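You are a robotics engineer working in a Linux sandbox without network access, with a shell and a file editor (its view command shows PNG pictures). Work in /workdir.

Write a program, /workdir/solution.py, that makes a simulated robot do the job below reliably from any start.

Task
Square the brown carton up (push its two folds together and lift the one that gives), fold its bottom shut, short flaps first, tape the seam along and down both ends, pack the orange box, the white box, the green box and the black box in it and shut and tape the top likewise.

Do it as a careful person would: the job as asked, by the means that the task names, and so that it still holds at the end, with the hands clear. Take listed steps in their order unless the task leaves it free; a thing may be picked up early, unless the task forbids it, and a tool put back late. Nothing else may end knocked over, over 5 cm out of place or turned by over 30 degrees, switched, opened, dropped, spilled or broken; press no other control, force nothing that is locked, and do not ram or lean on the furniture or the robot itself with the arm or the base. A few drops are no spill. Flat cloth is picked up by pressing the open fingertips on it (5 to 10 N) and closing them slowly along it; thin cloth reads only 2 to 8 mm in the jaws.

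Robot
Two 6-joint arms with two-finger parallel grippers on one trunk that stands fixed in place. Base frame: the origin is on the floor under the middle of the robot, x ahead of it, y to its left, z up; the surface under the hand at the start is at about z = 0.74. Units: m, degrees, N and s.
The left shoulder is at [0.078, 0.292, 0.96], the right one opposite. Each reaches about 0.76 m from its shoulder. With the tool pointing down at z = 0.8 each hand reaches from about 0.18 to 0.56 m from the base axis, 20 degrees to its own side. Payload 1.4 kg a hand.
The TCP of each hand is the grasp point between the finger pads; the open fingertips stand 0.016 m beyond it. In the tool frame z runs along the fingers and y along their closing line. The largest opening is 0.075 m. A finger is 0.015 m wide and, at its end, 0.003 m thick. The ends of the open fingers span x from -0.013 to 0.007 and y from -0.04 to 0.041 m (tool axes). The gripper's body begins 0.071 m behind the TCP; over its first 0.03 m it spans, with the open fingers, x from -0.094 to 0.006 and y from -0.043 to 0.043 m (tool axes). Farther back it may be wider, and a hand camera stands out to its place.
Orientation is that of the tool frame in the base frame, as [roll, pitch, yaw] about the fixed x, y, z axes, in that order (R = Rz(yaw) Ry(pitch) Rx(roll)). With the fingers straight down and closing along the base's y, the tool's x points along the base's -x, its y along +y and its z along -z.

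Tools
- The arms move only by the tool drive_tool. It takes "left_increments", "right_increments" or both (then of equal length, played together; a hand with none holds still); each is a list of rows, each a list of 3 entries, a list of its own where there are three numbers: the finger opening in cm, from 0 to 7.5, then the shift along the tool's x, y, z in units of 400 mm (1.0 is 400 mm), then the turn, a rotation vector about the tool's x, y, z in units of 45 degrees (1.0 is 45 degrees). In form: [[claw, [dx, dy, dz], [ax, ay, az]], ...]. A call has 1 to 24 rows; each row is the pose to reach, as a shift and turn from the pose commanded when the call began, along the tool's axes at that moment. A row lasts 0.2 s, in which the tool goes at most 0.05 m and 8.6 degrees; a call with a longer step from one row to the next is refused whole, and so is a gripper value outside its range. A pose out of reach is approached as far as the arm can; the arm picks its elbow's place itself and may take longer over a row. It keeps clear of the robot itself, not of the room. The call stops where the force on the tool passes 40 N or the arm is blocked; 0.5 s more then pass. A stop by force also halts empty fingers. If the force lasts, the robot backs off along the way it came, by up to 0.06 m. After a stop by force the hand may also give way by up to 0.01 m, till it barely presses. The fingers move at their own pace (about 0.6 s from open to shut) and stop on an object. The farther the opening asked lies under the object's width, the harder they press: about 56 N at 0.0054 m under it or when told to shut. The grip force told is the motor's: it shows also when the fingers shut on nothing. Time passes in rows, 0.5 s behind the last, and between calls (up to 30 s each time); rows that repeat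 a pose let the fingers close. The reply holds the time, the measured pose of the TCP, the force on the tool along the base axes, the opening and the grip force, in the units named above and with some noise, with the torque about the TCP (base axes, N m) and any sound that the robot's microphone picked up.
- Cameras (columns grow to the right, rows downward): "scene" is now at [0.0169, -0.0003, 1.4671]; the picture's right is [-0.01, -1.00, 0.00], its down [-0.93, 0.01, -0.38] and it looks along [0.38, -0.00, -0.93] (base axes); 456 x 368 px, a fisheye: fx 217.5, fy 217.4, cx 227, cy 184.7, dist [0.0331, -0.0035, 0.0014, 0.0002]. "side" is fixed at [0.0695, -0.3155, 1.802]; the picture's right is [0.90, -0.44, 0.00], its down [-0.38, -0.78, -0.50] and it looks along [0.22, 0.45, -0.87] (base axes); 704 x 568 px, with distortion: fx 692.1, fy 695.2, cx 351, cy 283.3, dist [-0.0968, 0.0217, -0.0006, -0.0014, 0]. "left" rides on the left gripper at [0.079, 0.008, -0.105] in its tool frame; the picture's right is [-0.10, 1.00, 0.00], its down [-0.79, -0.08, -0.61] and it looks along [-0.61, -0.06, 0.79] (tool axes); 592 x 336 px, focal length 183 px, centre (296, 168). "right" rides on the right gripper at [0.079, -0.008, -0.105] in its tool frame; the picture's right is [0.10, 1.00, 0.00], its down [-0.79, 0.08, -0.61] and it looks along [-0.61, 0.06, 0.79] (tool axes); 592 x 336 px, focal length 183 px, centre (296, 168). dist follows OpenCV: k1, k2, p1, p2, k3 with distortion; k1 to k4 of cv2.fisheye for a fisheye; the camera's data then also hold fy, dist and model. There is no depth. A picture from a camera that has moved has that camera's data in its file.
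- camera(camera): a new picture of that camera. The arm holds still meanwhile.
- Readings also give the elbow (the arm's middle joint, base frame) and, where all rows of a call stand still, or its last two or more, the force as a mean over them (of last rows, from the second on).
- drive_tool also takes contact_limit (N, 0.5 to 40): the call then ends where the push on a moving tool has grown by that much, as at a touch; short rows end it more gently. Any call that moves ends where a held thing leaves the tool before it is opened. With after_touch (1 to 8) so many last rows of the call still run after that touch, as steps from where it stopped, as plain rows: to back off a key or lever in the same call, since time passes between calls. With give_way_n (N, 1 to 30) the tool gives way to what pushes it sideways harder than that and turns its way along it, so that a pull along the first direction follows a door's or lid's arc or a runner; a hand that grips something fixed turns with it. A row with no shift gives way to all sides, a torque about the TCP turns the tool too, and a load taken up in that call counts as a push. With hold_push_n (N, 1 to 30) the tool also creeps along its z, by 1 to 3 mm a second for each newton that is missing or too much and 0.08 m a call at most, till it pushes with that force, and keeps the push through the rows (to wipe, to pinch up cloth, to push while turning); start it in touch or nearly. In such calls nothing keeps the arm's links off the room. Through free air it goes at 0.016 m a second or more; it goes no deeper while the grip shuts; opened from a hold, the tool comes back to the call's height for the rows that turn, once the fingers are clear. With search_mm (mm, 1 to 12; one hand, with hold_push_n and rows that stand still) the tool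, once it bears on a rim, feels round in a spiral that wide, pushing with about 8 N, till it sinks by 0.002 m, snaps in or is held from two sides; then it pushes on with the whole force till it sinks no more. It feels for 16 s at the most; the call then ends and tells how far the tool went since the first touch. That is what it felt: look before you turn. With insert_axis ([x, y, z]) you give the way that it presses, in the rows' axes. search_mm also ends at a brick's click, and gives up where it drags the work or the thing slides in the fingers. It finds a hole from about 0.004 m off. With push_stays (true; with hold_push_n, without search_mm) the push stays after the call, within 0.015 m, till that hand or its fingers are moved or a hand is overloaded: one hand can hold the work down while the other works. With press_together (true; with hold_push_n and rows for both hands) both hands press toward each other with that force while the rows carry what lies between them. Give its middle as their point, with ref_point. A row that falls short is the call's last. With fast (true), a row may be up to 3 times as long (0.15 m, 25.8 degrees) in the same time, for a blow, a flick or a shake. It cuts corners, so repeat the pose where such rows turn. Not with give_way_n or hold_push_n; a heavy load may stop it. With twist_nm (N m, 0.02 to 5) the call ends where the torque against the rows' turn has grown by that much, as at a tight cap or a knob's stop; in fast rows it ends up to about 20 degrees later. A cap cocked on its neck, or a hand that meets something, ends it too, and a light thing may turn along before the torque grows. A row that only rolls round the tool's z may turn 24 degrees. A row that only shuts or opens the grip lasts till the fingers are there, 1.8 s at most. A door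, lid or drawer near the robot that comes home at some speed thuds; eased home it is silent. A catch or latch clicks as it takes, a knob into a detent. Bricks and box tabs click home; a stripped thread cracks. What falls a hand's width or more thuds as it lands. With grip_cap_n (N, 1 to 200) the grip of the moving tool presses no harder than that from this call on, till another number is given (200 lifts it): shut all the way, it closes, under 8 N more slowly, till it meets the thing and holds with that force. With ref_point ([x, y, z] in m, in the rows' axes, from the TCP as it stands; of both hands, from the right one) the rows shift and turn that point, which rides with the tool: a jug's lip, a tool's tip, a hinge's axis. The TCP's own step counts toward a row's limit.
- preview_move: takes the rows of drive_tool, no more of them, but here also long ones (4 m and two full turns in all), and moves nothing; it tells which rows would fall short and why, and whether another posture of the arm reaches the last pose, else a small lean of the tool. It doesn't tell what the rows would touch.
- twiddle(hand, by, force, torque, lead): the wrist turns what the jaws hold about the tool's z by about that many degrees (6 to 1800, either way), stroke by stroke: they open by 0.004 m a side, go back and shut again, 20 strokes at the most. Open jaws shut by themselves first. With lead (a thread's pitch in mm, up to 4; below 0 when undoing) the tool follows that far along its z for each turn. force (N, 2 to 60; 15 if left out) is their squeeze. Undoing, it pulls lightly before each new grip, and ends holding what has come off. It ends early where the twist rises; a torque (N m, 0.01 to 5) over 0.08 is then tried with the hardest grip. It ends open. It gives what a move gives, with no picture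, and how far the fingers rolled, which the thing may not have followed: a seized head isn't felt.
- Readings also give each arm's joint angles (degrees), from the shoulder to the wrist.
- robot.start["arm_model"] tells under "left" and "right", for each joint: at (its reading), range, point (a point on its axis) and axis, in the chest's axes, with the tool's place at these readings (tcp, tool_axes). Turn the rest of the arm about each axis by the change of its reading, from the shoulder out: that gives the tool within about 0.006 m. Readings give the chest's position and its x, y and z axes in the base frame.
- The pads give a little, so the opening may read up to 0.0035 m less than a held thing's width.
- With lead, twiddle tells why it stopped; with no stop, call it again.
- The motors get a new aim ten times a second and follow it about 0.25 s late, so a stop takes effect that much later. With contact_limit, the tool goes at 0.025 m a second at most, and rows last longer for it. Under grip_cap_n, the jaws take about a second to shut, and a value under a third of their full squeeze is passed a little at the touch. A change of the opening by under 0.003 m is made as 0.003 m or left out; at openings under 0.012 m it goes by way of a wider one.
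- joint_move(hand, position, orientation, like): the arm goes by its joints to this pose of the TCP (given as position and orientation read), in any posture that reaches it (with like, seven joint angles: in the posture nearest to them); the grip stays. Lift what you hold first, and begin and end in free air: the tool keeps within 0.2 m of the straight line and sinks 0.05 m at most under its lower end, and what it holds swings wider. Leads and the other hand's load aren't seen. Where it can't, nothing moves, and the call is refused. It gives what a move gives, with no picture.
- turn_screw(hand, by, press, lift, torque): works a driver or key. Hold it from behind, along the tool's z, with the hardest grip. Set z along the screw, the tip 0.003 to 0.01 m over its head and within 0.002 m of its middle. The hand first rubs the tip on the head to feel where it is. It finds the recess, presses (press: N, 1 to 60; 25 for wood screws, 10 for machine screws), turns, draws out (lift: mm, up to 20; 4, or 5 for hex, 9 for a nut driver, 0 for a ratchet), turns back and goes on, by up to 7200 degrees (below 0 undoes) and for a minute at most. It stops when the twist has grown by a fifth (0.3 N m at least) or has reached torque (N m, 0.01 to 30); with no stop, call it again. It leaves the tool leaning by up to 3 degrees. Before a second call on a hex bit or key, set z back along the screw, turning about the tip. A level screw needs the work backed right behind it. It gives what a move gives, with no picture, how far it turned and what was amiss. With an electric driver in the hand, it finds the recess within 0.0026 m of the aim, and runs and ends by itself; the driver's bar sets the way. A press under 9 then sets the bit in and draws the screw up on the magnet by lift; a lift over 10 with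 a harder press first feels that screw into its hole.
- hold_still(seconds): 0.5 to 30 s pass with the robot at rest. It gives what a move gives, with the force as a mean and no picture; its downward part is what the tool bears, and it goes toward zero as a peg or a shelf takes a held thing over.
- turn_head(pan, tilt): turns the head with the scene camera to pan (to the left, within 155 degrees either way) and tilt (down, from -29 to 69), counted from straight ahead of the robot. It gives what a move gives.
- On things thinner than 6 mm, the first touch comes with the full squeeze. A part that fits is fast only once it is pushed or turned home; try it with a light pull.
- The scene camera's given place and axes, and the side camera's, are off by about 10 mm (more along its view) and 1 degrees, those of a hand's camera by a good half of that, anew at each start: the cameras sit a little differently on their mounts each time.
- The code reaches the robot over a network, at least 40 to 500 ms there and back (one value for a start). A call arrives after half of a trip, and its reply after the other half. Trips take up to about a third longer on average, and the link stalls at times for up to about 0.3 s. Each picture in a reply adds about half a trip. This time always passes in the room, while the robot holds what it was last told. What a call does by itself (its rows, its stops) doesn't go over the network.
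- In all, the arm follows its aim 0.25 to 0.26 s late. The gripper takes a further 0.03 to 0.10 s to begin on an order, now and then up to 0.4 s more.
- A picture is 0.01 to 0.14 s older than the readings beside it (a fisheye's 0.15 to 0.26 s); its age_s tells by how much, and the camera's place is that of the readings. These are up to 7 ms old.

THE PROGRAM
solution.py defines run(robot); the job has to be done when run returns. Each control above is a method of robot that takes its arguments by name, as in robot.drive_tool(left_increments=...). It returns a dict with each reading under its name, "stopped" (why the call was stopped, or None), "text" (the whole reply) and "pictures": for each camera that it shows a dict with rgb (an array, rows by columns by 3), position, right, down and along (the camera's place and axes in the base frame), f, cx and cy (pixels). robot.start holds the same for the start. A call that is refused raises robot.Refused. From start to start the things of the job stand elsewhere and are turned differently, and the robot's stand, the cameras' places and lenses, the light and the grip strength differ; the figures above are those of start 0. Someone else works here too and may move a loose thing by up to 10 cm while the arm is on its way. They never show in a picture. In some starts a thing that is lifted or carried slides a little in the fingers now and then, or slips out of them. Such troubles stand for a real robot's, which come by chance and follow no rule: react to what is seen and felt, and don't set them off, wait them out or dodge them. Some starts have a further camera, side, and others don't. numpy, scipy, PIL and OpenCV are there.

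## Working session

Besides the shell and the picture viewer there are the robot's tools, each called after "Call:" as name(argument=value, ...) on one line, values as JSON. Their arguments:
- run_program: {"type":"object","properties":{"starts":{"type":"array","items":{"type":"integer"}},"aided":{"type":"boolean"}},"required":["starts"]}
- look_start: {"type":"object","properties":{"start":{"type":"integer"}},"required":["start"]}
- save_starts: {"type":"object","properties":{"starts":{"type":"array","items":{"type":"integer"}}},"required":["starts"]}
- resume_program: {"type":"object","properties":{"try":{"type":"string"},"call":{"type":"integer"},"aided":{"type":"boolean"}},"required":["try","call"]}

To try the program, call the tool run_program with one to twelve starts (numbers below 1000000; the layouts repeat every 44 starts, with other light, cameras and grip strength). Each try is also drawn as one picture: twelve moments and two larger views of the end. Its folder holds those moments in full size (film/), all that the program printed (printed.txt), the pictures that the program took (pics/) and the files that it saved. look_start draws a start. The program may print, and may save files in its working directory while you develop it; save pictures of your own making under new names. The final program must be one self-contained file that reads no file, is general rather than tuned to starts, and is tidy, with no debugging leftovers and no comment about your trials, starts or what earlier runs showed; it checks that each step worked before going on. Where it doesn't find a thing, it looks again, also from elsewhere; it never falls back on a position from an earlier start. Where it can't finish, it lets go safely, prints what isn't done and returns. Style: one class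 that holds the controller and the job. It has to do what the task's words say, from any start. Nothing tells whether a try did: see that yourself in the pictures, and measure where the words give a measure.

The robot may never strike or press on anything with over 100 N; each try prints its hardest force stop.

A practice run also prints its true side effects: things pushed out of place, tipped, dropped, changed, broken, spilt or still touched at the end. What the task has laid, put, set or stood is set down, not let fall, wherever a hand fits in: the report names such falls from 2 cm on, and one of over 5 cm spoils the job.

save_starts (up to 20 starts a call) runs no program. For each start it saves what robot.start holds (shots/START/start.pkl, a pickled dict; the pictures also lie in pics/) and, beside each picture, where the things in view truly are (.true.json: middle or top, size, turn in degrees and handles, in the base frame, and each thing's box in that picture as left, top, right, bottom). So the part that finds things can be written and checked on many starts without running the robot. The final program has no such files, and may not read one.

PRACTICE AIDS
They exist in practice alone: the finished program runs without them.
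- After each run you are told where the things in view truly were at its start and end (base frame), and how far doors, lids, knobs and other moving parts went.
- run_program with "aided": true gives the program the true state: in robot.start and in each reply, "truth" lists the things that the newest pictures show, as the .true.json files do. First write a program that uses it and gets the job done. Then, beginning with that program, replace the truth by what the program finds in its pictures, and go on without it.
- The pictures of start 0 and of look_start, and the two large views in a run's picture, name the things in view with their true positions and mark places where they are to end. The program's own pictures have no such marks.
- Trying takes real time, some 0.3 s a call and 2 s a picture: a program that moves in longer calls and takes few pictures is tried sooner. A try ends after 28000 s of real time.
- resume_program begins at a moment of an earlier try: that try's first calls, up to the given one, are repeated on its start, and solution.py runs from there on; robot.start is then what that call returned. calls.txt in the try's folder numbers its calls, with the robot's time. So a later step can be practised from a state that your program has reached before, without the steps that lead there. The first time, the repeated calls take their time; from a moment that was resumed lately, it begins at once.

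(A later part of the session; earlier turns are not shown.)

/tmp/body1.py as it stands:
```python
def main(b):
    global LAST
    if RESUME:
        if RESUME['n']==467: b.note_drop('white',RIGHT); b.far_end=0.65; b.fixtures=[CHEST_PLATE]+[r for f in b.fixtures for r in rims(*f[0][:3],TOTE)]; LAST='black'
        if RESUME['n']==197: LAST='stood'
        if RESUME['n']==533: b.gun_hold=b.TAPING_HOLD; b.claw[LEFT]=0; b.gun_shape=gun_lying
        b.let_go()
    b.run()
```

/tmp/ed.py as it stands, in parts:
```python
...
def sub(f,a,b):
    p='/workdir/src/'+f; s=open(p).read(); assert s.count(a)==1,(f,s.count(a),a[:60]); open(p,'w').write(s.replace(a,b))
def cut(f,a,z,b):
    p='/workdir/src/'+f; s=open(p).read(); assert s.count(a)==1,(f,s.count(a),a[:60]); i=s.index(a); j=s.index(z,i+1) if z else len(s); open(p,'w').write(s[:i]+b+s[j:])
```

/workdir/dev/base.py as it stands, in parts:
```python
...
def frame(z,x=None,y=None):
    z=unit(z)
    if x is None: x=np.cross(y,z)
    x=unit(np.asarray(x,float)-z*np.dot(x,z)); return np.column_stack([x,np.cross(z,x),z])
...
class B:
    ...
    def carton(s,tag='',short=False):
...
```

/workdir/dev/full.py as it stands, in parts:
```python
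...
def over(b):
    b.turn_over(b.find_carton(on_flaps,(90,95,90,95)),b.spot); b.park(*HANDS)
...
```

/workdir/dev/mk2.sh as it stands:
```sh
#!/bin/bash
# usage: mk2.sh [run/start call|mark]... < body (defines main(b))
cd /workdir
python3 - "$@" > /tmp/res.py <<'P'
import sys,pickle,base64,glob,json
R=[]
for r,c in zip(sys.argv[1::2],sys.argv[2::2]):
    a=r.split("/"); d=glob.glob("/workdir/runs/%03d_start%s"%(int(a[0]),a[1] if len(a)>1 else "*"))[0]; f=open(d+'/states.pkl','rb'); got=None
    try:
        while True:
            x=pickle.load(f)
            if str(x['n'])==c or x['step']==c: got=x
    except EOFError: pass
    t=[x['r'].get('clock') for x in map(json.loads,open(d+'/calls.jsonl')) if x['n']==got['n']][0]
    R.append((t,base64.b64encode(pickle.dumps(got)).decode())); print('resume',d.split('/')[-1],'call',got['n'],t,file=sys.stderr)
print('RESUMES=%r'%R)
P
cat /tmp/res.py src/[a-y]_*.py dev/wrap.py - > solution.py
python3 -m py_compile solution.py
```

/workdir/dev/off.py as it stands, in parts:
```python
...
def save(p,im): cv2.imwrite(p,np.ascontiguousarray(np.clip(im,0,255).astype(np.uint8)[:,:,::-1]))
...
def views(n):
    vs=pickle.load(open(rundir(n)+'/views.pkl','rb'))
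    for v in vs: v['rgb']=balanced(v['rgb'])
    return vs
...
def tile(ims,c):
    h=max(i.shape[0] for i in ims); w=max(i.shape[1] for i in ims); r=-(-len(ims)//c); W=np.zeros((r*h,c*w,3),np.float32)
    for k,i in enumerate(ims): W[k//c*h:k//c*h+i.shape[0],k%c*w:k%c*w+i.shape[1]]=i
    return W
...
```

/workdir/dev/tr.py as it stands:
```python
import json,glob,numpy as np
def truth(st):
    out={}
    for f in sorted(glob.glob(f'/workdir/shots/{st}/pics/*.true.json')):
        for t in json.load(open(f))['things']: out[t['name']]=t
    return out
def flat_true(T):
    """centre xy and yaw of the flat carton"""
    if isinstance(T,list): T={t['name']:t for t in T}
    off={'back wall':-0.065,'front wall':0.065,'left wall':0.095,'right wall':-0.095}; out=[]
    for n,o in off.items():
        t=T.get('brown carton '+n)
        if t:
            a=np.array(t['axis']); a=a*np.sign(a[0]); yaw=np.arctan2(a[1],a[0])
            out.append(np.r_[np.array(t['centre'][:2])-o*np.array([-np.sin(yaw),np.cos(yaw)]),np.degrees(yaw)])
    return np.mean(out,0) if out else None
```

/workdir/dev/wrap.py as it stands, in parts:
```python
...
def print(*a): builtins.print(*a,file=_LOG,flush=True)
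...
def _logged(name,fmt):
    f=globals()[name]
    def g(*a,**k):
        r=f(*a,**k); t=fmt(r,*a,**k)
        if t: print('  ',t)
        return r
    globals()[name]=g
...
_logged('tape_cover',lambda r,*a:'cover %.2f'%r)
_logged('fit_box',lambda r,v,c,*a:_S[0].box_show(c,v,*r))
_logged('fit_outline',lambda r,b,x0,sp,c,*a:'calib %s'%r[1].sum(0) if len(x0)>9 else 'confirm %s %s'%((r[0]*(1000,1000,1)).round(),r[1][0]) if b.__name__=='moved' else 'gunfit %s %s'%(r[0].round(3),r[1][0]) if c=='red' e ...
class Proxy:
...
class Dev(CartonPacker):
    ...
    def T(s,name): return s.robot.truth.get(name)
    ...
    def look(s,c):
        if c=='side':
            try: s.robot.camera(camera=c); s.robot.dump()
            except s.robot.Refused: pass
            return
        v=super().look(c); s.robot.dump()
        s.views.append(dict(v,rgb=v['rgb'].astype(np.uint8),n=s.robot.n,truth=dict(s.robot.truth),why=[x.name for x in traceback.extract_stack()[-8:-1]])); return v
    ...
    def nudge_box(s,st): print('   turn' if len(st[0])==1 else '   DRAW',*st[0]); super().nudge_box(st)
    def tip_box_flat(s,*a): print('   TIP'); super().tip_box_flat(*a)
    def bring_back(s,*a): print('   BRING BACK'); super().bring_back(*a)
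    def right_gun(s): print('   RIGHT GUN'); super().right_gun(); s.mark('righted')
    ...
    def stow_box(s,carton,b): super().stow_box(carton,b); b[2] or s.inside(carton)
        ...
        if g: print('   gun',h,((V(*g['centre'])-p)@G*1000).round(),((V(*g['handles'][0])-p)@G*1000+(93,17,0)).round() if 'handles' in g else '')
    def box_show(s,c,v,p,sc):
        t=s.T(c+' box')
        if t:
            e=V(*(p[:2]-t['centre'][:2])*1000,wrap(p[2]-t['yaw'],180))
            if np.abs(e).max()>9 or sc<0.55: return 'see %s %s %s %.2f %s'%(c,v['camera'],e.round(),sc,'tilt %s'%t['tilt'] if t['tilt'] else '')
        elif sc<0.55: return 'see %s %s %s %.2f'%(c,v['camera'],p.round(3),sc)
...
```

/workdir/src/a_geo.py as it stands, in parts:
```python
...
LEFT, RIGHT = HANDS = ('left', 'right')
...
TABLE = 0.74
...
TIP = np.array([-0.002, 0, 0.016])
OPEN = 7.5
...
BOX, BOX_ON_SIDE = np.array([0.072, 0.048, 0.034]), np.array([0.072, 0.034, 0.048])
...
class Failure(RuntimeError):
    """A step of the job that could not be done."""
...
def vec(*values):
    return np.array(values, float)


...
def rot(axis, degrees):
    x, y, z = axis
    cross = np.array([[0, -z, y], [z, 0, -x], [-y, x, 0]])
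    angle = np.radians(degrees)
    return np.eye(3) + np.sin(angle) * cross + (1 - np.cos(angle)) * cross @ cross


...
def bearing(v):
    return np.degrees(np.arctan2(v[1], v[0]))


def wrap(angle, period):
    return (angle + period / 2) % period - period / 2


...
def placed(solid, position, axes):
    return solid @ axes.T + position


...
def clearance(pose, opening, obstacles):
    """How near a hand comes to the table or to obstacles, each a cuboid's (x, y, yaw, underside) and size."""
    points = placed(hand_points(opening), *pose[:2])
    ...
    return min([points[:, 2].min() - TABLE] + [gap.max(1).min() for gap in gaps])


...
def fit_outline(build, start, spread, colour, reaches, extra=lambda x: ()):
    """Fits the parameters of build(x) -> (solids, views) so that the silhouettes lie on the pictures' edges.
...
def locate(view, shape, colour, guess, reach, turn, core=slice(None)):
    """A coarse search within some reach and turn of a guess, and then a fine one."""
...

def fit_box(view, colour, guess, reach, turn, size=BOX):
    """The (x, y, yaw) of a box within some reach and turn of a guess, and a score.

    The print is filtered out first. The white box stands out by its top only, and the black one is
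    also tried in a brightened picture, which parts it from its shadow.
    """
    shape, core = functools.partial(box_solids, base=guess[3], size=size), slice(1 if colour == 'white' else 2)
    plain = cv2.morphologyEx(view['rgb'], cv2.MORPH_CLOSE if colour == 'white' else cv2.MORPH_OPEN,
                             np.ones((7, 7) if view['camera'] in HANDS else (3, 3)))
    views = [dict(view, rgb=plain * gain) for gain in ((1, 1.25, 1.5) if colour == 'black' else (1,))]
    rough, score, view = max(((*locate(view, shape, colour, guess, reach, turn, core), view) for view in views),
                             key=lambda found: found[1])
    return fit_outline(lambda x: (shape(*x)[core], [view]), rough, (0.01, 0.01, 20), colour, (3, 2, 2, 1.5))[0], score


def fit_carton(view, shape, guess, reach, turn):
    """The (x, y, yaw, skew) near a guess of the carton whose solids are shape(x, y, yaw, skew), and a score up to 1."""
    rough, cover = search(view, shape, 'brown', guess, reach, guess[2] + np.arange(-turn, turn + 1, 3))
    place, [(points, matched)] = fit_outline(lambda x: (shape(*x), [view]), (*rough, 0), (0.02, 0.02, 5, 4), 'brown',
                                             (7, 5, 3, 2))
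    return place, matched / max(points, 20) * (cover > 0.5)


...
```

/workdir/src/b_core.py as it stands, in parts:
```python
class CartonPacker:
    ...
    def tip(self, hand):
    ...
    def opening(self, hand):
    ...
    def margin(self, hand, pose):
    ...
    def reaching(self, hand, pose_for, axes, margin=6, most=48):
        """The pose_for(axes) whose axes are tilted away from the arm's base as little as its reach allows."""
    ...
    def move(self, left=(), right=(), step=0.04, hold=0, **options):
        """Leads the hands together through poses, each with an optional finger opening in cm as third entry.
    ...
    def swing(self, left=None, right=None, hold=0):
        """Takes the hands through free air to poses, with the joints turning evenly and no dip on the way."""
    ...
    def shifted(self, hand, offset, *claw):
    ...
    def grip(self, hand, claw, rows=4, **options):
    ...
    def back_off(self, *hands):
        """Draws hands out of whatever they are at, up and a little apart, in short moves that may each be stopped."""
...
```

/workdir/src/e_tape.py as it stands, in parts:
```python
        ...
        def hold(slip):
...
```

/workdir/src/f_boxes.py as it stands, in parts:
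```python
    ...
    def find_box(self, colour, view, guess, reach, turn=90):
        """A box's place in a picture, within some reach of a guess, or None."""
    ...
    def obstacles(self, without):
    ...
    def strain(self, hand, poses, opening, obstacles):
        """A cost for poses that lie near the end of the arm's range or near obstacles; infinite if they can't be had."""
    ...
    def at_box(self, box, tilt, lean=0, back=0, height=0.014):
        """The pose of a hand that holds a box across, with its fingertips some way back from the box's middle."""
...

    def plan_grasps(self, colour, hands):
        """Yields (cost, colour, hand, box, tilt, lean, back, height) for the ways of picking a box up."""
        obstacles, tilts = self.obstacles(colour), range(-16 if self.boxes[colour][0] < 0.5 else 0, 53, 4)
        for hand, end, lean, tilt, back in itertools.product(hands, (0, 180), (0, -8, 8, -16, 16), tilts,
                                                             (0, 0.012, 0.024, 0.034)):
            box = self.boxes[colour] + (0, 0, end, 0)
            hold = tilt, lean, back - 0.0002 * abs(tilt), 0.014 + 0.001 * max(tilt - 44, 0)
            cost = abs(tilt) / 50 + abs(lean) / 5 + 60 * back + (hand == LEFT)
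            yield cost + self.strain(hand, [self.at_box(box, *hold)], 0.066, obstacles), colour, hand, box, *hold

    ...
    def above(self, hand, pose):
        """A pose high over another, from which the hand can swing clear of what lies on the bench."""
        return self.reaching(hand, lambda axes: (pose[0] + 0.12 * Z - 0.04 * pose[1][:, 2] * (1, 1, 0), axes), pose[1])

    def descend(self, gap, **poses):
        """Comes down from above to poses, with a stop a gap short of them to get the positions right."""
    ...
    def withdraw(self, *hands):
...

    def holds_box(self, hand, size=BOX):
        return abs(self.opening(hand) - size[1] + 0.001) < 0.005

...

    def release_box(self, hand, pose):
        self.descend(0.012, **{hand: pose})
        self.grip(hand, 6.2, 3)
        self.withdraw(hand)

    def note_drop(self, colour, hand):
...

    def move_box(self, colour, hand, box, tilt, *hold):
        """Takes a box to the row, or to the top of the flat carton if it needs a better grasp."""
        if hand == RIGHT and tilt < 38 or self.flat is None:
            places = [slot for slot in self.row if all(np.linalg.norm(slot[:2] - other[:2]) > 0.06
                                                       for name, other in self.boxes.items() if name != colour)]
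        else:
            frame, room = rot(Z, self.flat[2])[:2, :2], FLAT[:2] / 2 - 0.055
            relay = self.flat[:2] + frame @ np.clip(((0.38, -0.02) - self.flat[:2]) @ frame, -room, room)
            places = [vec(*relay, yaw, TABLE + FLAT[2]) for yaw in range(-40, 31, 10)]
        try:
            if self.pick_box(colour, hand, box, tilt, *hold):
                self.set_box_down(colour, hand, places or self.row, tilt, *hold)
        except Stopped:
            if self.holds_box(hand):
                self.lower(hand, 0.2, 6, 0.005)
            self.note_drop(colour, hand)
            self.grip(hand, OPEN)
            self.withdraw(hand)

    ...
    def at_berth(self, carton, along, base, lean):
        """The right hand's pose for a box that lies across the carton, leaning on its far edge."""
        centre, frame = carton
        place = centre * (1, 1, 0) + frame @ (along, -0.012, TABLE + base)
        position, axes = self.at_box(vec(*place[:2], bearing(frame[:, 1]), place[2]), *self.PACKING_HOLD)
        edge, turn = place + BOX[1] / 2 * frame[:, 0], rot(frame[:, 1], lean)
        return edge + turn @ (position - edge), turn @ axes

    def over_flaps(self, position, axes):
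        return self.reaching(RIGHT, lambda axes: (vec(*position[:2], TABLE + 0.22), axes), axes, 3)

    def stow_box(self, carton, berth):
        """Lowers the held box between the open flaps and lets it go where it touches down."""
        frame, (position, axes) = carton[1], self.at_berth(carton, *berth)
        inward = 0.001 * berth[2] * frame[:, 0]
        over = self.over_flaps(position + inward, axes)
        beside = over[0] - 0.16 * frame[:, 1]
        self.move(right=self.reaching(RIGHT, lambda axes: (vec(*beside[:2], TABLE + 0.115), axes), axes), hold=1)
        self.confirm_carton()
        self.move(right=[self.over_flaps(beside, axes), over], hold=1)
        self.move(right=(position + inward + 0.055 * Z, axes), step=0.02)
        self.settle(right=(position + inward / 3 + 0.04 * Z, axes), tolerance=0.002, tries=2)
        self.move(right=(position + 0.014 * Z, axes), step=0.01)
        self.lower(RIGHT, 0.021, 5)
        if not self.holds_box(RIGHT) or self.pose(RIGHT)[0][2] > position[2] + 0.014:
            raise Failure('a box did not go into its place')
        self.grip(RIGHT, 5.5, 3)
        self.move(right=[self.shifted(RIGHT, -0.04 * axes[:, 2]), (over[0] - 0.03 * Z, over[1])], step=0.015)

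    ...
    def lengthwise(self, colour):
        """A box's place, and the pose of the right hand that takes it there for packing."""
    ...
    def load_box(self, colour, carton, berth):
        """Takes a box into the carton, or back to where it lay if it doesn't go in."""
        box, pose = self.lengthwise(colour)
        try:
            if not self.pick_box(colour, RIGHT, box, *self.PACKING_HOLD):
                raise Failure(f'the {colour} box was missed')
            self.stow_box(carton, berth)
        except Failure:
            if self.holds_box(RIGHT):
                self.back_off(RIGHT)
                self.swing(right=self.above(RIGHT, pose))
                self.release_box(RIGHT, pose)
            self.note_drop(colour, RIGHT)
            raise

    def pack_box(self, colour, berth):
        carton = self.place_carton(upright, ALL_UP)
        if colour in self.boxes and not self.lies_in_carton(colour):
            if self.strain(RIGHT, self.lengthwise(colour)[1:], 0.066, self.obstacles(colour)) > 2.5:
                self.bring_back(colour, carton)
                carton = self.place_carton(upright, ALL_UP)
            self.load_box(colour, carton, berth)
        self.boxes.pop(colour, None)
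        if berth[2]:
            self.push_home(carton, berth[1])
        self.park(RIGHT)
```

Call:
resume_program(try="074_start2", call=467, aided=true)

```text
start 2: the program ran to its end; ended at 1529 s after 382 calls; force stops 1, the hardest at 47 N; side effects: wp case was pushed out of place; wp lid was pushed out of place; picture: runs/078_start2/film.png
truly, at the start (base frame, m): orange box middle [0.466, -0.05, 0.757], turned 125.0 degrees; brown carton inside top [0.274, 0.194, 0.808], turned -83.0 degrees; white box middle [0.593, 0.025, 0.757], turned -21.0 degrees; green box middle [0.513, 0.125, 0.757], turned -16.0 degrees; black box middle [0.572, 0.213, 0.757], turned -100.0 degrees; brown carton left wall middle [0.31, 0.229, 0.748], turned to 2.0 degrees (shut 90.0, open 0.0); brown carton left top flap middle [0.384, 0.238, 0.748], turned to 0.0 degrees (shut 90.0, open 0.0); brown carton left bottom flap middle [0.235, 0.22, 0.748], turned to 0.0 degrees (shut 90.0, open 0.0); brown carton front top flap middle [0.392, 0.209, 0.742], turned to 0.0 degrees (shut 90.0, open 0.0); brown carton front bottom flap middle [0.235, 0.189, 0.742], turned to 0.0 degrees (shut 90.0, open 0.0); brown carton back wall middle [0.329, 0.07, 0.75], turned to 178.0 degrees (shut 90.0, open 0.0); brown carton back top flap middle [0.408, 0.08, 0.75], turned to 0.0 degrees (shut 90.0, open 0.0); brown carton back bottom flap middle [0.251, 0.06, 0.75], turned to 0.0 degrees (shut 90.0, open 0.0); red tape gun middle [0.391, 0.434, 0.769], turned 12.0 degrees; brown carton right wall middle [0.333, 0.04, 0.744], turned to 2.0 degrees (shut 90.0, open 0.0); brown carton right top flap middle [0.408, 0.049, 0.744], turned to -0.0 degrees (shut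 90.0, open 0.0)
truly, at the end (base frame, m): brown carton middle [0.36, 0.034, 0.787], turned 22.0 degrees; orange box middle [0.33, -0.056, 0.768], turned -67.0 degrees; brown carton inside top [0.386, -0.031, 0.752], turned 22.0 degrees; white box middle [0.488, -0.132, 0.764], turned -149.0 degrees; green box middle [0.371, -0.544, 0.757], turned -1.0 degrees; black box middle [0.372, -0.464, 0.757], turned -1.0 degrees; roll hub middle [0.29, 0.605, 0.756], turned -90.0 degrees; white guide roller middle [0.405, 0.585, 0.762], turned -90.0 degrees; clamp disc middle [0.3, 0.745, 0.747], turned -90.0 degrees; red tape gun middle [0.398, 0.369, 0.769], turned -104.0 degrees; black guide roller middle [0.47, 0.585, 0.762], turned -90.0 degrees
truly, parts that move: brown carton left wall turns from 90 (shut) to 0 (open) degrees: 2 at the start, 2 to 90.3 on the way, 90.3 at the end; brown carton left top flap turns from 90 (shut) to 0 (open) degrees: 0 at the start, 0 to 0.9 on the way, 0.9 at the end; brown carton left bottom flap turns from 90 (shut) to 0 (open) degrees: 0 at the start, 0 to 89.4 on the way, 89.4 at the end; brown carton front top flap turns from 90 (shut) to 0 (open) degrees: 0 at the start, 0 to 1.2 on the way, 1.2 at the end; brown carton front bottom flap turns from 90 (shut) to 0 (open) degrees: 0 at the start, 0 to 86.7 on the way, 86.7 at the end; brown carton back wall turns from 90 (shut) to 0 (open) degrees: 178 at the start, 89.7 to 178 on the way, 89.7 at the end; brown carton back top flap turns from 90 (shut) to 0 (open) degrees: 0 at the start, 0 to 7.3 on the way, 7.2 at the end; brown carton back bottom flap turns from 90 (shut) to 0 (open) degrees: 0 at the start, 0 to 86.2 on the way, 86.2 at the end
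```

```bash
cd /workdir; for d in $(ls -d runs/* | tail -1); do echo $d; cut -c1-220 $d/log.txt; done
```

```text
runs/078_start2
   carton [ 0.39  -0.003 30.566  2.182] 0.76 {'upper': (0, 0, 0, 0)}
   confirm [-2.  3.  0.] [58 43]
   carton [ 0.386 -0.026 22.295  2.057] 0.76 {'upper': (0, 0, 0, 0)}
   see white scene [ 4. -6. 22.] 0.17 tilt 90
   see white scene [ -2. -12. -28.] 0.22 tilt 90
   see white scene [ 4. -6. 21.] 0.17 tilt 90
   see white scene [ -2. -11. -28.] 0.22 tilt 90
   see white scene [ 4. -6. 22.] 0.17 tilt 90
   see white scene [ -5. -13. -28.] 0.23 tilt 90
   see white scene [ 1. -7. 22.] 0.17 tilt 90
   see white scene [ -6. -13. -28.] 0.22 tilt 90
   see white scene [  4.  -9. -41.] 0.24 tilt 90
   see white scene [-1.  2. -3.] 0.34 tilt 90
   see white scene [  4.  -9. -43.] 0.25 tilt 90
   see white scene [-1.  2. -1.] 0.35 tilt 90
   see white scene [  5. -17.  38.] 0.09 tilt 90
   see white scene [-8. -5. -3.] 0.11 tilt 90
   see white scene [-276.  287.   70.] 0.14 tilt 90
   see white scene [-274.  274.   68.] 0.16 tilt 90
   see white left [ 33.  49. -90.] 0.32 tilt 90
   see white left [29. 50. 66.] 0.33 tilt 90
   see white left [ 33.  49. -90.] 0.32 tilt 90
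   see white left [29. 50. 66.] 0.33 tilt 90
   see white right [  6.   6. -13.] 0.68 tilt 90
   BRING BACK
   confirm [-1.  2.  0.] [62 48]
   carton [ 0.383  0.022 24.006  1.678] 0.78 {'upper': (0, 0, 0, 0)}
   see white scene [ 6. -1. 13.] 0.67 tilt 90
   see white right [24.  7.  0.] 0.76 tilt 90
   TIP
   pick white right [52.     8.     0.024  0.022] 0.0749 False
   see white scene [ 7. -3. 12.] 0.66 tilt 90
   see white right [ 6. 12.  0.] 0.73 tilt 90
#540 STOPPED stopped in row 5 (right hand): the force on the tool passed its limit at 47 N (the readings are from after the
   see white right [ 5. 13.  1.] 0.72 tilt 90
   TIP
   pick white right [28.     0.     0.006  0.014] 0.0749 False
   see white scene [ 6. -1. 12.] 0.69 tilt 90
   see white right [ 7.  7. 13.] 0.74 tilt 90
   TIP
   pick white right [32.     0.     0.006  0.014] 0.0749 False
   see white scene [ 5.  1. -9.] 0.70 tilt 90
   see white right [ 8.  8. 13.] 0.74 tilt 90
   TIP
   pick white right [36.     0.     0.005  0.014] 0.0745 False
   see white scene [ 9. -4.  7.] 0.70 tilt 90
   see white right [15.  8.  0.] 0.74 tilt 90
   TIP
   pick white right [40.     0.     0.004  0.014] 0.0745 False
#592 FAILED white | the boxes could not be lined up | line_boxes_up<bring_back<bring_back<pack_box
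#592  l[0.171 0.534 0.996] F[0. 0. 0.] r[ 0.163 -0.525  1.005] F[ 1. -1.  0.]  [0.357, 0.083, 0.787] 24.0 86
   carton [ 0.383  0.022 23.907  1.669] 0.79 {'upper': (0, 0, 0, 0)}
   confirm [-0.  1.  0.] [78 63]
   carton [ 0.384 -0.028 21.303  2.195] 0.74 {'upper': (0, 0, 0, 0)}
   see white scene [ 6. -3. 15.] 0.66 tilt 90
   BRING BACK
   see white right [11. 17. 11.] 0.74 tilt 90
   TIP
   pick white right [48.     8.     0.002  0.018] 0.0749 False
   see white right [ 9. 13. 16.] 0.73 tilt 90
   TIP
   pick white right [40.     0.     0.016  0.014] 0.0749 False
   see white scene [11. -4.  0.] 0.69 tilt 90
   see white right [ 4. 21.  1.] 0.73 tilt 90
   TIP
   pick white right [52.     0.     0.002  0.022] 0.0749 False
   see white scene [11. -3. -4.] 0.70 tilt 90
   see white right [ 9. 17. 10.] 0.72 tilt 90
   TIP
   pick white right [48.    -8.    -0.01   0.018] 0.0745 False
   see white scene [ 6. -2. 13.] 0.67 tilt 90
   turn right
   see white right [12. 17. -0.] 0.52 tilt 90
   see white right [13.  8. -1.] 0.55 tilt 90
   pick white right [48.     8.    -0.01   0.018] 0.0667 False
#685 FAILED white | the boxes could not be lined up | line_boxes_up<bring_back<bring_back<pack_box
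#685  l[0.171 0.534 0.996] F[0. 0. 1.] r[ 0.165 -0.525  1.004] F[-0. -0. -1.]  [0.36, 0.034, 0.787] 22.0 86
   carton [ 0.384 -0.028 21.562  1.901] 0.75 {'upper': (0, 0, 0, 0)}
   see white scene [ 6. -0. 14.] 0.69 tilt 90
   BRING BACK
   see white scene [ 6. -0. 14.] 0.71 tilt 90
   see white right [12. 15. -0.] 0.53 tilt 90
   see white right [16.  8. -1.] 0.55 tilt 90
   pick white right [48.     8.    -0.01   0.018] 0.0667 False
   see white right [ 16.  12. -10.] 0.53 tilt 90
   see white right [15.  8. -1.] 0.56 tilt 90
   pick white right [48.     8.    -0.01   0.018] 0.0667 False
   see white scene [ 7. -1. 13.] 0.71 tilt 90
   see white right [11. 16. -0.] 0.54 tilt 90
   see white right [16. 10. -0.] 0.55 tilt 90
   pick white right [48.     8.    -0.01   0.018] 0.0667 False
   see white right [12. 15. -0.] 0.51 tilt 90
   see white right [17.  8. -1.] 0.53 tilt 90
   pick white right [48.     8.    -0.01   0.018] 0.0667 False
   see white right [12. 16. -0.] 0.52 tilt 90
   see white right [13.  8. -1.] 0.56 tilt 90
   pick white right [48.     8.    -0.01   0.018] 0.0667 False
   see white scene [10. -6.  1.] 0.69 tilt 90
   see white right [11. 16. -0.] 0.50 tilt 90
   see white right [14.  8. -1.] 0.53 tilt 90
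   pick white right [48.     8.    -0.01   0.018] 0.0667 False
#723 FAILED white | the boxes could not be lined up | line_boxes_up<bring_back<bring_back<pack_box
#723  l[0.172 0.535 0.997] F[-1.  0. -1.] r[ 0.163 -0.526  1.004] F[-1.  0. -1.]  [0.36, 0.034, 0.787] 22.0 86
   carton [ 0.384 -0.028 21.663  1.902] 0.75 {'upper': (0, 0, 0, 0)}
   see white scene [ 6. -0. 14.] 0.71 tilt 90
   BRING BACK
   see white right [12. 15. -1.] 0.50 tilt 90
   see white right [17.  9. -2.] 0.52 tilt 90
   pick white right [48.     8.    -0.01   0.018] 0.0667 False
   see white right [ 15.  12. -10.] 0.52 tilt 90
   see white right [13.  8. -1.] 0.54 tilt 90
   pick white right [48.     8.    -0.01   0.018] 0.0667 False
   see white scene [ 7. -0. 14.] 0.70 tilt 90
   see white right [ 15.  12. -10.] 0.52 tilt 90
   see white right [13.  8. -1.] 0.54 tilt 90
   pick white right [48.     8.    -0.01   0.018] 0.0667 False
   see white right [ 15.  12. -11.] 0.52 tilt 90
   see white right [15.  8. -1.] 0.55 tilt 90
   pick white right [48.     8.    -0.01   0.018] 0.0667 False
   see white scene [ 6. -1. 14.] 0.69 tilt 90
   see white right [11. 17. -0.] 0.52 tilt 90
   see white right [16.  9. -1.] 0.53 tilt 90
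   pick white right [48.     8.    -0.01   0.018] 0.0667 False
   see white scene [ 9. -6. -1.] 0.70 tilt 90
   see white right [12. 17. -0.] 0.53 tilt 90
   see white right [13.  8. -1.] 0.56 tilt 90
   pick white right [48.     8.    -0.01   0.018] 0.0667 False
#761 FAILED white | the boxes could not be lined up | line_boxes_up<bring_back<bring_back<pack_box
#761  l[0.172 0.535 0.996] F[ 0. -0. -0.] r[ 0.162 -0.524  1.003] F[-1.  0. -1.]  [0.36, 0.034, 0.787] 22.0 86
   carton [ 0.384 -0.028 21.336  1.938] 0.74 {'upper': (0, 0, 0, 0)}
   see white scene [10. -5.  2.] 0.70 tilt 90
   BRING BACK
   see white right [26.  8. 34.] 0.53 tilt 90
   see white right [13.  7. -1.] 0.56 tilt 90
   pick white right [48.     8.    -0.01   0.018] 0.0667 False
   see white scene [ 6. -0. 14.] 0.70 tilt 90
   see white right [ 15.  12. -12.] 0.50 tilt 90
   see white right [14.  8. -1.] 0.53 tilt 90
   pick white right [48.     8.    -0.01   0.018] 0.0667 False
   see white scene [ 6. -0. 14.] 0.71 tilt 90
   see white right [12. 16.  0.] 0.49 tilt 90
   see white right [13.  8. -0.] 0.53 tilt 90
   pick white right [48.     8.    -0.01   0.018] 0.0667 False
   see white scene [10. -6.  1.] 0.70 tilt 90
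   see white right [12. 17. -0.] 0.50 tilt 90
   see white right [13.  8. -1.] 0.53 tilt 90
   pick white right [48.     8.    -0.01   0.018] 0.0667 False
   see white scene [ 6. -0. 14.] 0.71 tilt 90
   see white right [ 15.  12. -12.] 0.51 tilt 90
   see white right [13.  8. -1.] 0.54 tilt 90
   pick white right [48.     8.    -0.01   0.018] 0.0667 False
   see white right [11. 16. -0.] 0.54 tilt 90
   see white right [16.  9. -1.] 0.54 tilt 90
   pick white right [48.     8.    -0.01   0.018] 0.0667 False
#799 FAILED white | the boxes could not be lined up | line_boxes_up<bring_back<bring_back<pack_box
#799  l[0.172 0.536 0.997] F[ 0.  0. -0.] r[ 0.163 -0.525  1.004] F[-0.  0. -0.]  [0.36, 0.034, 0.787] 22.0 86
   carton [ 0.384 -0.028 21.379  1.989] 0.74 {'upper': (0, 0, 0, 0)}
   see white scene [ 6. -0. 14.] 0.71 tilt 90
   BRING BACK
   see white right [12. 17. -0.] 0.52 tilt 90
   see white right [15.  9. -1.] 0.54 tilt 90
   pick white right [48.     8.    -0.01   0.018] 0.0667 False
   see white scene [ 6. -0. 14.] 0.70 tilt 90
   see white right [11. 17.  0.] 0.51 tilt 90
   see white right [16. 11.  1.] 0.53 tilt 90
   pick white right [48.     8.    -0.01   0.018] 0.0667 False
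   see white right [12. 16.  0.] 0.50 tilt 90
   see white right [14.  8. -1.] 0.51 tilt 90
   pick white right [48.     8.    -0.01   0.018] 0.0667 False
   see white scene [ 7. -1. 13.] 0.71 tilt 90
   see white right [11. 16. -0.] 0.53 tilt 90
   see white right [14.  9. -1.] 0.55 tilt 90
   pick white right [48.     8.    -0.01   0.018] 0.0667 False
   see white right [ 15.  12. -10.] 0.51 tilt 90
   see white right [16. 10. -1.] 0.52 tilt 90
   pick white right [48.     8.    -0.01   0.018] 0.0667 False
   see white scene [ 6. -0. 14.] 0.70 tilt 90
   see white right [ 14.  11. -10.] 0.54 tilt 90
   see white right [13.  8. -1.] 0.56 tilt 90
   pick white right [48.     8.    -0.01   0.018] 0.0667 False
#837 FAILED white | the boxes could not be lined up | line_boxes_up<bring_back<bring_back<pack_box
#837  l[0.172 0.535 0.997] F[ 0.  0. -1.] r[ 0.164 -0.526  1.003] F[-0. -1. -1.]  [0.36, 0.034, 0.787] 22.0 86
Stopped, as the boxes could not be lined up. Not done: white, green, black.
```

```bash
cd /workdir && cat > /tmp/t1.py <<'EOF'
exec(open('/workdir/dev/off.py').read())
V=views(78); print([(v['n'],v['camera'][0]) for v in V[:30]])
for v in V[:34]:
    t=v['truth'].get('white box'); 
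    if t: print(v['n'],t['centre'],t['yaw'],t['tilt'],[(n,x['centre'],x.get('size'),x.get('yaw')) for n,x in v['truth'].items() if 'case' in n or 'lid' in n] if v is V[3] or v is V[33] else '',end=' | ')
sel=[v for v in V if v['camera']=='right'][:4]
save('/tmp/a.png',tile([v['rgb'] for v in sel]+[cv2.resize(V[k]['rgb'][60:228,130:426],None,fx=2,fy=2) for k in (3,len(V)-1)],2))
EOF
python3 /tmp/t1.py | cut -c1-2600
```

```text
[(481, 's'), (484, 's'), (494, 's'), (495, 's'), (496, 's'), (498, 's'), (501, 's'), (504, 'l'), (507, 'r'), (511, 's'), (521, 's'), (522, 's'), (524, 'r'), (534, 's'), (536, 'r'), (544, 's'), (546, 'r'), (556, 's'), (558, 'r'), (569, 's'), (571, 'r'), (581, 's'), (583, 'r'), (605, 's'), (608, 's'), (618, 's'), (619, 's'), (620, 's'), (622, 'r'), (633, 's')]
481 [0.452, -0.069, 0.764] -148.0 90  | 484 [0.452, -0.069, 0.764] -148.0 90  | 494 [0.46, -0.093, 0.764] -158.0 90  | 495 [0.46, -0.093, 0.764] -158.0 90 [] | 496 [0.46, -0.093, 0.764] -158.0 90  | 498 [0.46, -0.093, 0.764] -158.0 90  | 501 [0.46, -0.093, 0.764] -158.0 90  | 504 [0.46, -0.093, 0.764] -158.0 90  | 507 [0.46, -0.093, 0.764] -158.0 90  | 511 [0.46, -0.093, 0.764] -158.0 90  | 521 [0.46, -0.094, 0.764] -158.0 90  | 522 [0.46, -0.094, 0.764] -158.0 90  | 524 [0.46, -0.094, 0.764] -158.0 90  | 534 [0.47, -0.114, 0.764] -138.0 90  | 536 [0.47, -0.114, 0.764] -138.0 90  | 544 [0.47, -0.114, 0.764] -138.0 90  | 546 [0.47, -0.114, 0.764] -138.0 90  | 556 [0.474, -0.117, 0.764] -134.0 90  | 558 [0.474, -0.117, 0.764] -134.0 90  | 569 [0.475, -0.118, 0.764] -133.0 90  | 571 [0.475, -0.118, 0.764] -133.0 90  | 581 [0.477, -0.119, 0.764] -133.0 90  | 583 [0.477, -0.119, 0.764] -133.0 90  | 605 [0.478, -0.12, 0.764] -132.0 90  | 608 [0.478, -0.12, 0.764] -132.0 90  | 618 [0.478, -0.12, 0.764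] -132.0 90  | 619 [0.478, -0.12, 0.764] -132.0 90  | 620 [0.478, -0.12, 0.764] -132.0 90  | 622 [0.478, -0.12, 0.764] -132.0 90  | 633 [0.481, -0.122, 0.764] -121.0 90  | 635 [0.481, -0.122, 0.764] -121.0 90  | 646 [0.488, -0.126, 0.764] -118.0 90  | 648 [0.488, -0.126, 0.764] -118.0 90  | 659 [0.498, -0.131, 0.764] -113.0 90 [] | 
```

View /tmp/a.png

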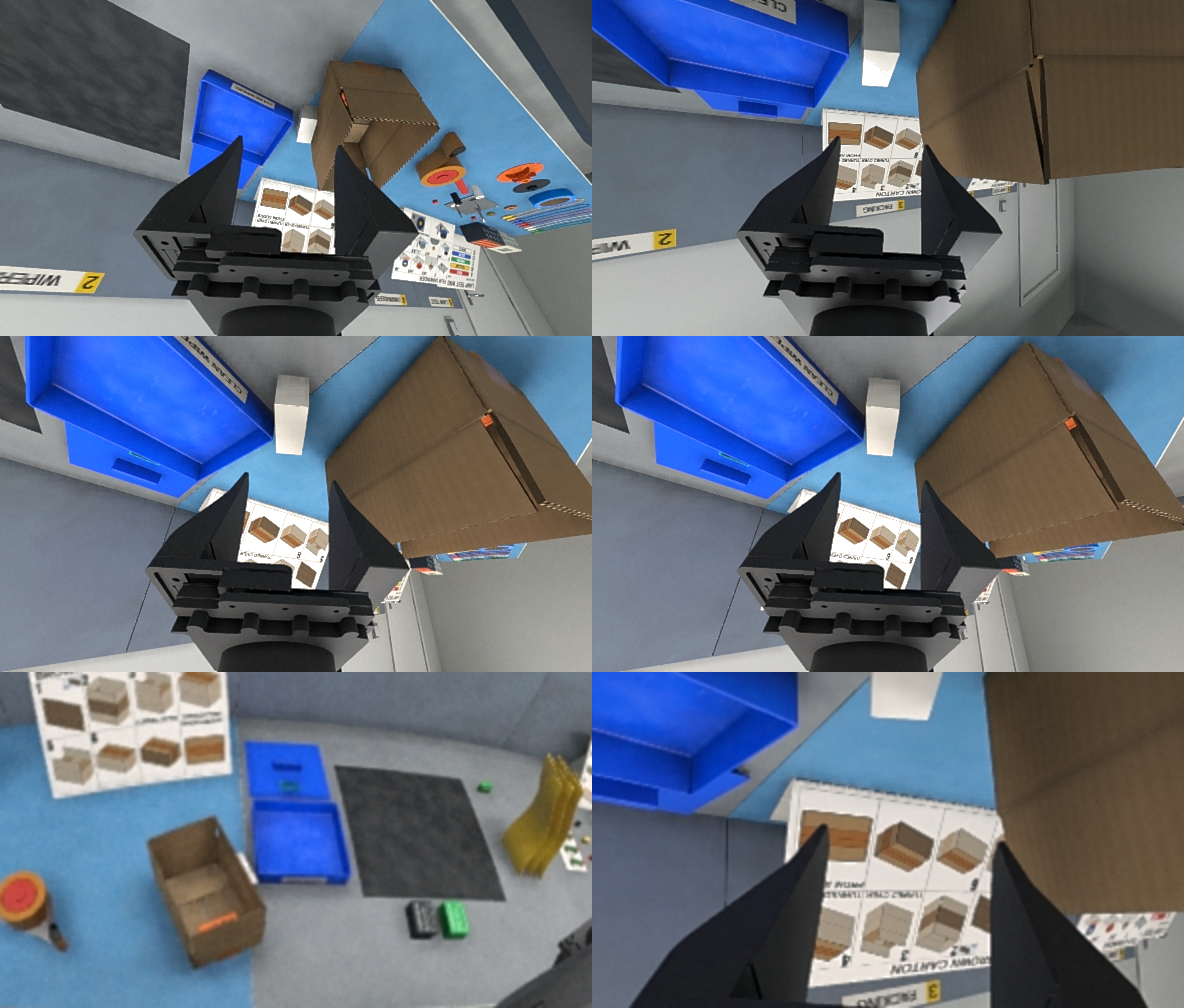

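```bash
cd /workdir && python3 - <<'P'
exec(open('/workdir/dev/ed.py').read())
f='f_boxes.py'
cut(f,"    def holds_box(","    def release_box(",'''    def holds_box(self, hand, *sizes):
        return any(abs(self.opening(hand) - size[1] + 0.001) < 0.005 for size in sizes or (BOX, BOX_ON_SIDE))

    def pick_box(self, colour, hand, box, *hold):
        """Picks a box up, after a last look at it from close by; tells if the hand holds it."""
        self.swing(**{hand: (*self.above(hand, self.at_box(box, *hold)), 6.6)}, hold=2)
        seen = self.find_box(colour, self.look(hand), box, 0.03, 20)
        if seen is None or np.linalg.norm(seen[:2] - box[:2]) > 0.015 + 0.01 * (colour in self.dropped):
            return False
        self.descend(0.027, **{hand: self.at_box(seen, *hold)})
        if self.tip(hand)[2] < box[3] + hold[3] + 0.009:
            self.grip(hand, 0)
            if self.holds_box(hand):
                self.move(**{hand: self.shifted(hand, 0.07 * Z - 0.06 * (seen[0] - 0.4) * X)}, step=0.025)
                return True
            self.grip(hand, OPEN)
        self.withdraw(hand)
        return False

    def set_box_down(self, colour, hand, places, tilt, back, height):
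        """Carries the held box, low and on the near side of the bench, to the best of some places and sets it down.

        One that was picked up on its side is set down leaning so far that it tips onto its face.
        """
        def pose_for(place, lean):
            across = np.sign(lean) * rot(Z, place[2])[:2, 1]
            box = place + (*(BOX[1] + BOX[2]) / 2 * across, 0, -0.001)
            return self.at_leaning_box(box, BOX_ON_SIDE, lean, tilt, 0, back, height)

        def merit(choice):
            pose = pose_for(*choice)
            return min(self.margin(hand, pose) / 20, clearance(pose, 0.062, self.obstacles(colour)) / 0.01)
        place, lean = max(itertools.product(places, [0] if self.holds_box(hand, BOX) else [-46, 46]), key=merit)
        position, axes = pose_for(place, lean)
        if self.flat is not None and self.tip(hand)[0] > 0.5:
            near = vec(position[0], np.clip(position[1], -0.14, 0.14), position[2] + 0.075)
            self.swing(**{hand: self.reaching(hand, lambda axes: (near, axes), axes)})
        self.move(**{hand: (position + 0.075 * Z, axes)})
        self.release_box(hand, (position, axes))
        self.boxes[colour] = place.copy() if lean else place
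        if not lean:
            self.dropped.discard(colour)

''')
sub(f,'''        self.grip(hand, 6.2, 3)
        self.withdraw(hand)
''','''        flat = self.holds_box(hand, BOX)
        self.grip(hand, 6.2 if flat else 4.6, 3)
        if not flat:
            self.move(**{hand: self.shifted(hand, -0.05 * pose[1][:, 2])}, step=0.01)
        self.withdraw(hand)
''')
sub(f,"    def move_box(self, colour, hand, box, tilt, *hold):","    def move_box(self, colour, hand, box, tilt, lean, *hold):")
sub(f,"if self.pick_box(colour, hand, box, tilt, *hold):","if self.pick_box(colour, hand, box, tilt, lean, *hold):")
sub(f,'''    def plan_grasps(''','''    def at_leaning_box(self, box, size, lean, *hold):
        """The same for a box that leans to its right (or left, if negative) on a lower edge."""
        (position, axes), frame = self.at_box(box, *hold), rot(Z, box[2])
        edge, turn = vec(*box[:2], box[3]) - np.sign(lean) * size[1] / 2 * frame[:, 1], rot(frame[:, 0], lean)
        return edge + turn @ (position - edge), turn @ axes

    def plan_grasps(''')
cut(f,"        centre, frame = carton\n        place = centre * (1, 1, 0)","    def over_flaps",'''        x, y, _ = placed(vec(along, -0.012, 0), *carton)
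        return self.at_leaning_box(vec(x, y, bearing(carton[1][:, 1]), TABLE + base), BOX, lean, *self.PACKING_HOLD)

''')
sub(f,"beside = over[0] - 0.16 * frame[:, 1]","beside = placed(vec(-0.08, -0.185, 0), *carton)")
sub(f,"if not self.holds_box(RIGHT) or self.pose","if not self.holds_box(RIGHT, BOX) or self.pose")
sub(f,"pose[0] + 0.12 * Z - 0.04 * pose[1][:, 2]","pose[0] + 0.12 * Z - 0.06 * pose[1][:, 2]")
cut(f,"        try:\n            if not self.pick_box(colour, RIGHT, box, *self.PACKING_HOLD):","    def pack_box",'''        try:
            picked = self.pick_box(colour, RIGHT, box, *self.PACKING_HOLD)
            if picked:
                self.stow_box(carton, berth)
        except Failure:
            if self.holds_box(RIGHT):
                self.back_off(RIGHT)
                self.swing(right=self.above(RIGHT, pose))
                self.release_box(RIGHT, pose)
            self.note_drop(colour, RIGHT)
            raise
        if not picked:
            raise Failure(f'the {colour} box was missed')

''')
sub(f,"            if self.strain(RIGHT, self.lengthwise(colour)[1:], 0.066, self.obstacles(colour)) > 2.5:","            if colour in self.dropped or self.strain(RIGHT, self.lengthwise(colour)[1:], 0.066, self.obstacles(colour)) > 2.5:")
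cut('a_geo.py',"    shape, core = functools.partial(box_solids, base","\n\ndef fit_carton",'''    shape = functools.partial(box_solids, base=guess[3], size=size)
    plain = cv2.morphologyEx(view['rgb'], cv2.MORPH_CLOSE if colour == 'white' else cv2.MORPH_OPEN,
                             np.ones((7, 7) if view['camera'] in HANDS else (3, 3)))
    views = [dict(view, rgb=plain * gain) for gain in ((1, 1.25, 1.5) if colour == 'black' else (1,))]
    cores = [slice(1)] * (colour == 'white') + [slice(2)] * (colour != 'white' or size is not BOX)
    rough, score, view, core = max(((*locate(view, shape, colour, guess, reach, turn, core), view, core)
                                    for view in views for core in cores), key=lambda found: found[1])
    return fit_outline(lambda x: (shape(*x)[core], [view]), rough, (0.01, 0.01, 20), colour, (3, 2, 2, 1.5))[0], score
''')
w=open('dev/wrap.py').read()
w=w.replace("    def tip_box_flat(s,*a): print('   TIP'); super().tip_box_flat(*a)\n","")
w=w.replace("_logged('fit_box',lambda r,v,c,*a:_S[0].box_show(c,v,*r))\n","")
w=w.replace("    def box_show(s,c,v,p,sc):\n        t=s.T(c+' box')\n","""    def find_box(s,c,v,*a):
        r=super().find_box(c,v,*a); t=s.box_show(c,v,r,1) if r is not None else 'unseen %s %s'%(c,v['camera'])
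        if t: print('  ',t)
        return r
    def box_show(s,c,v,p,sc):
        t=s.T(c+' box')
""")
open('dev/wrap.py','w').write(w)
P
dev/mk2.sh 74/4 533 74/37 197 74/2 467 < /tmp/body1.py; cat > /tmp/t1.py <<'EOF'
exec(open('/workdir/dev/off.py').read())
V=views(78)
for v in [v for v in V if v['camera']=='right'][:16:2]+[v for v in V if v['camera']=='scene'][9:30:5]:
    t=v['truth']['white box']; g=vec(*t['centre'][:2],t['yaw']+5,TABLE)+(0.005,0.005,0,0)
    print(v['n'],v['camera'],[((vec(*(p[:2]-t['centre'][:2])*1000,wrap(p[2]-t['yaw'],180))).round(),round(float(s),2)) for size in (BOX,BOX_ON_SIDE) for p,s in [fit_box(v,'white',g,0.03,20,size)]])
EOF
python3 /tmp/t1.py; python3 dev/dry2.py | head -1
```

```text
507 right [(array([ 3., 11., -1.]), 0.67), (array([-4., -1., -0.]), 0.87)]
536 right [(array([ 6., 12.,  0.]), 0.73), (array([-3., -3.,  0.]), 0.92)]
558 right [(array([ 4., 14., -1.]), 0.73), (array([-4., -3., -1.]), 0.91)]
583 right [(array([ 8., 11., 14.]), 0.74), (array([-3., -3.,  1.]), 0.91)]
635 right [(array([ 5., 19.,  0.]), 0.74), (array([-2., -3.,  0.]), 0.91)]
661 right [(array([ 9., 17., 10.]), 0.71), (array([-3., -3., -0.]), 0.84)]
702 right [(array([12., 15., -0.]), 0.53), (array([16.,  8., -1.]), 0.55)]
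710 right [(array([17.,  7.,  1.]), 0.53), (array([ 8.,  5., -1.]), 0.53)]
522 scene [(array([  6.,   0., -16.]), 0.67), (array([-3.,  2.,  0.]), 0.86)]
581 scene [(array([10., -4.,  7.]), 0.69), (array([-3.,  1.,  0.]), 0.92)]
620 scene [(array([2., 1., 0.]), 0.68), (array([-3.,  1., -0.]), 0.86)]
682 scene [(array([ 6., -0., 14.]), 0.69), (array([-3.,  1., -0.]), 0.94)]
708 scene [(array([ 6., -0., 14.]), 0.69), (array([-3.,  1., -0.]), 0.93)]resume 074_start4 call 533 1069.8
resume 074_start37 call 197 367.0
resume 074_start2 call 467 844.4
Traceback (most recent call last):
  File "/workdir/dev/dry2.py", line 44, in <module>
    dry(-0.04); dry(-0.11,gy=0.23); dry(-0.04,0.362,30); dry(-0.04,0.402,20)
    ~~~^^^^^^^
  File "/workdir/dev/dry2.py", line 38, in dry
    b.swing(right=b.at_box(vec(0.38,-0.4,0,0.81),10,0,0.015,0.019)); b.path.clear(); b.stow_box(c,berth); gaps.append(min(sgap(p[RIGHT],b.solids,0.048) for p in b.path))
                                                                                     ~~~~~~~~~~^^^^^^^^^
  File "<string>", line 1729, in stow_box
TypeError: dry.<locals>.<lambda>() takes 1 positional argument but 2 were given
```

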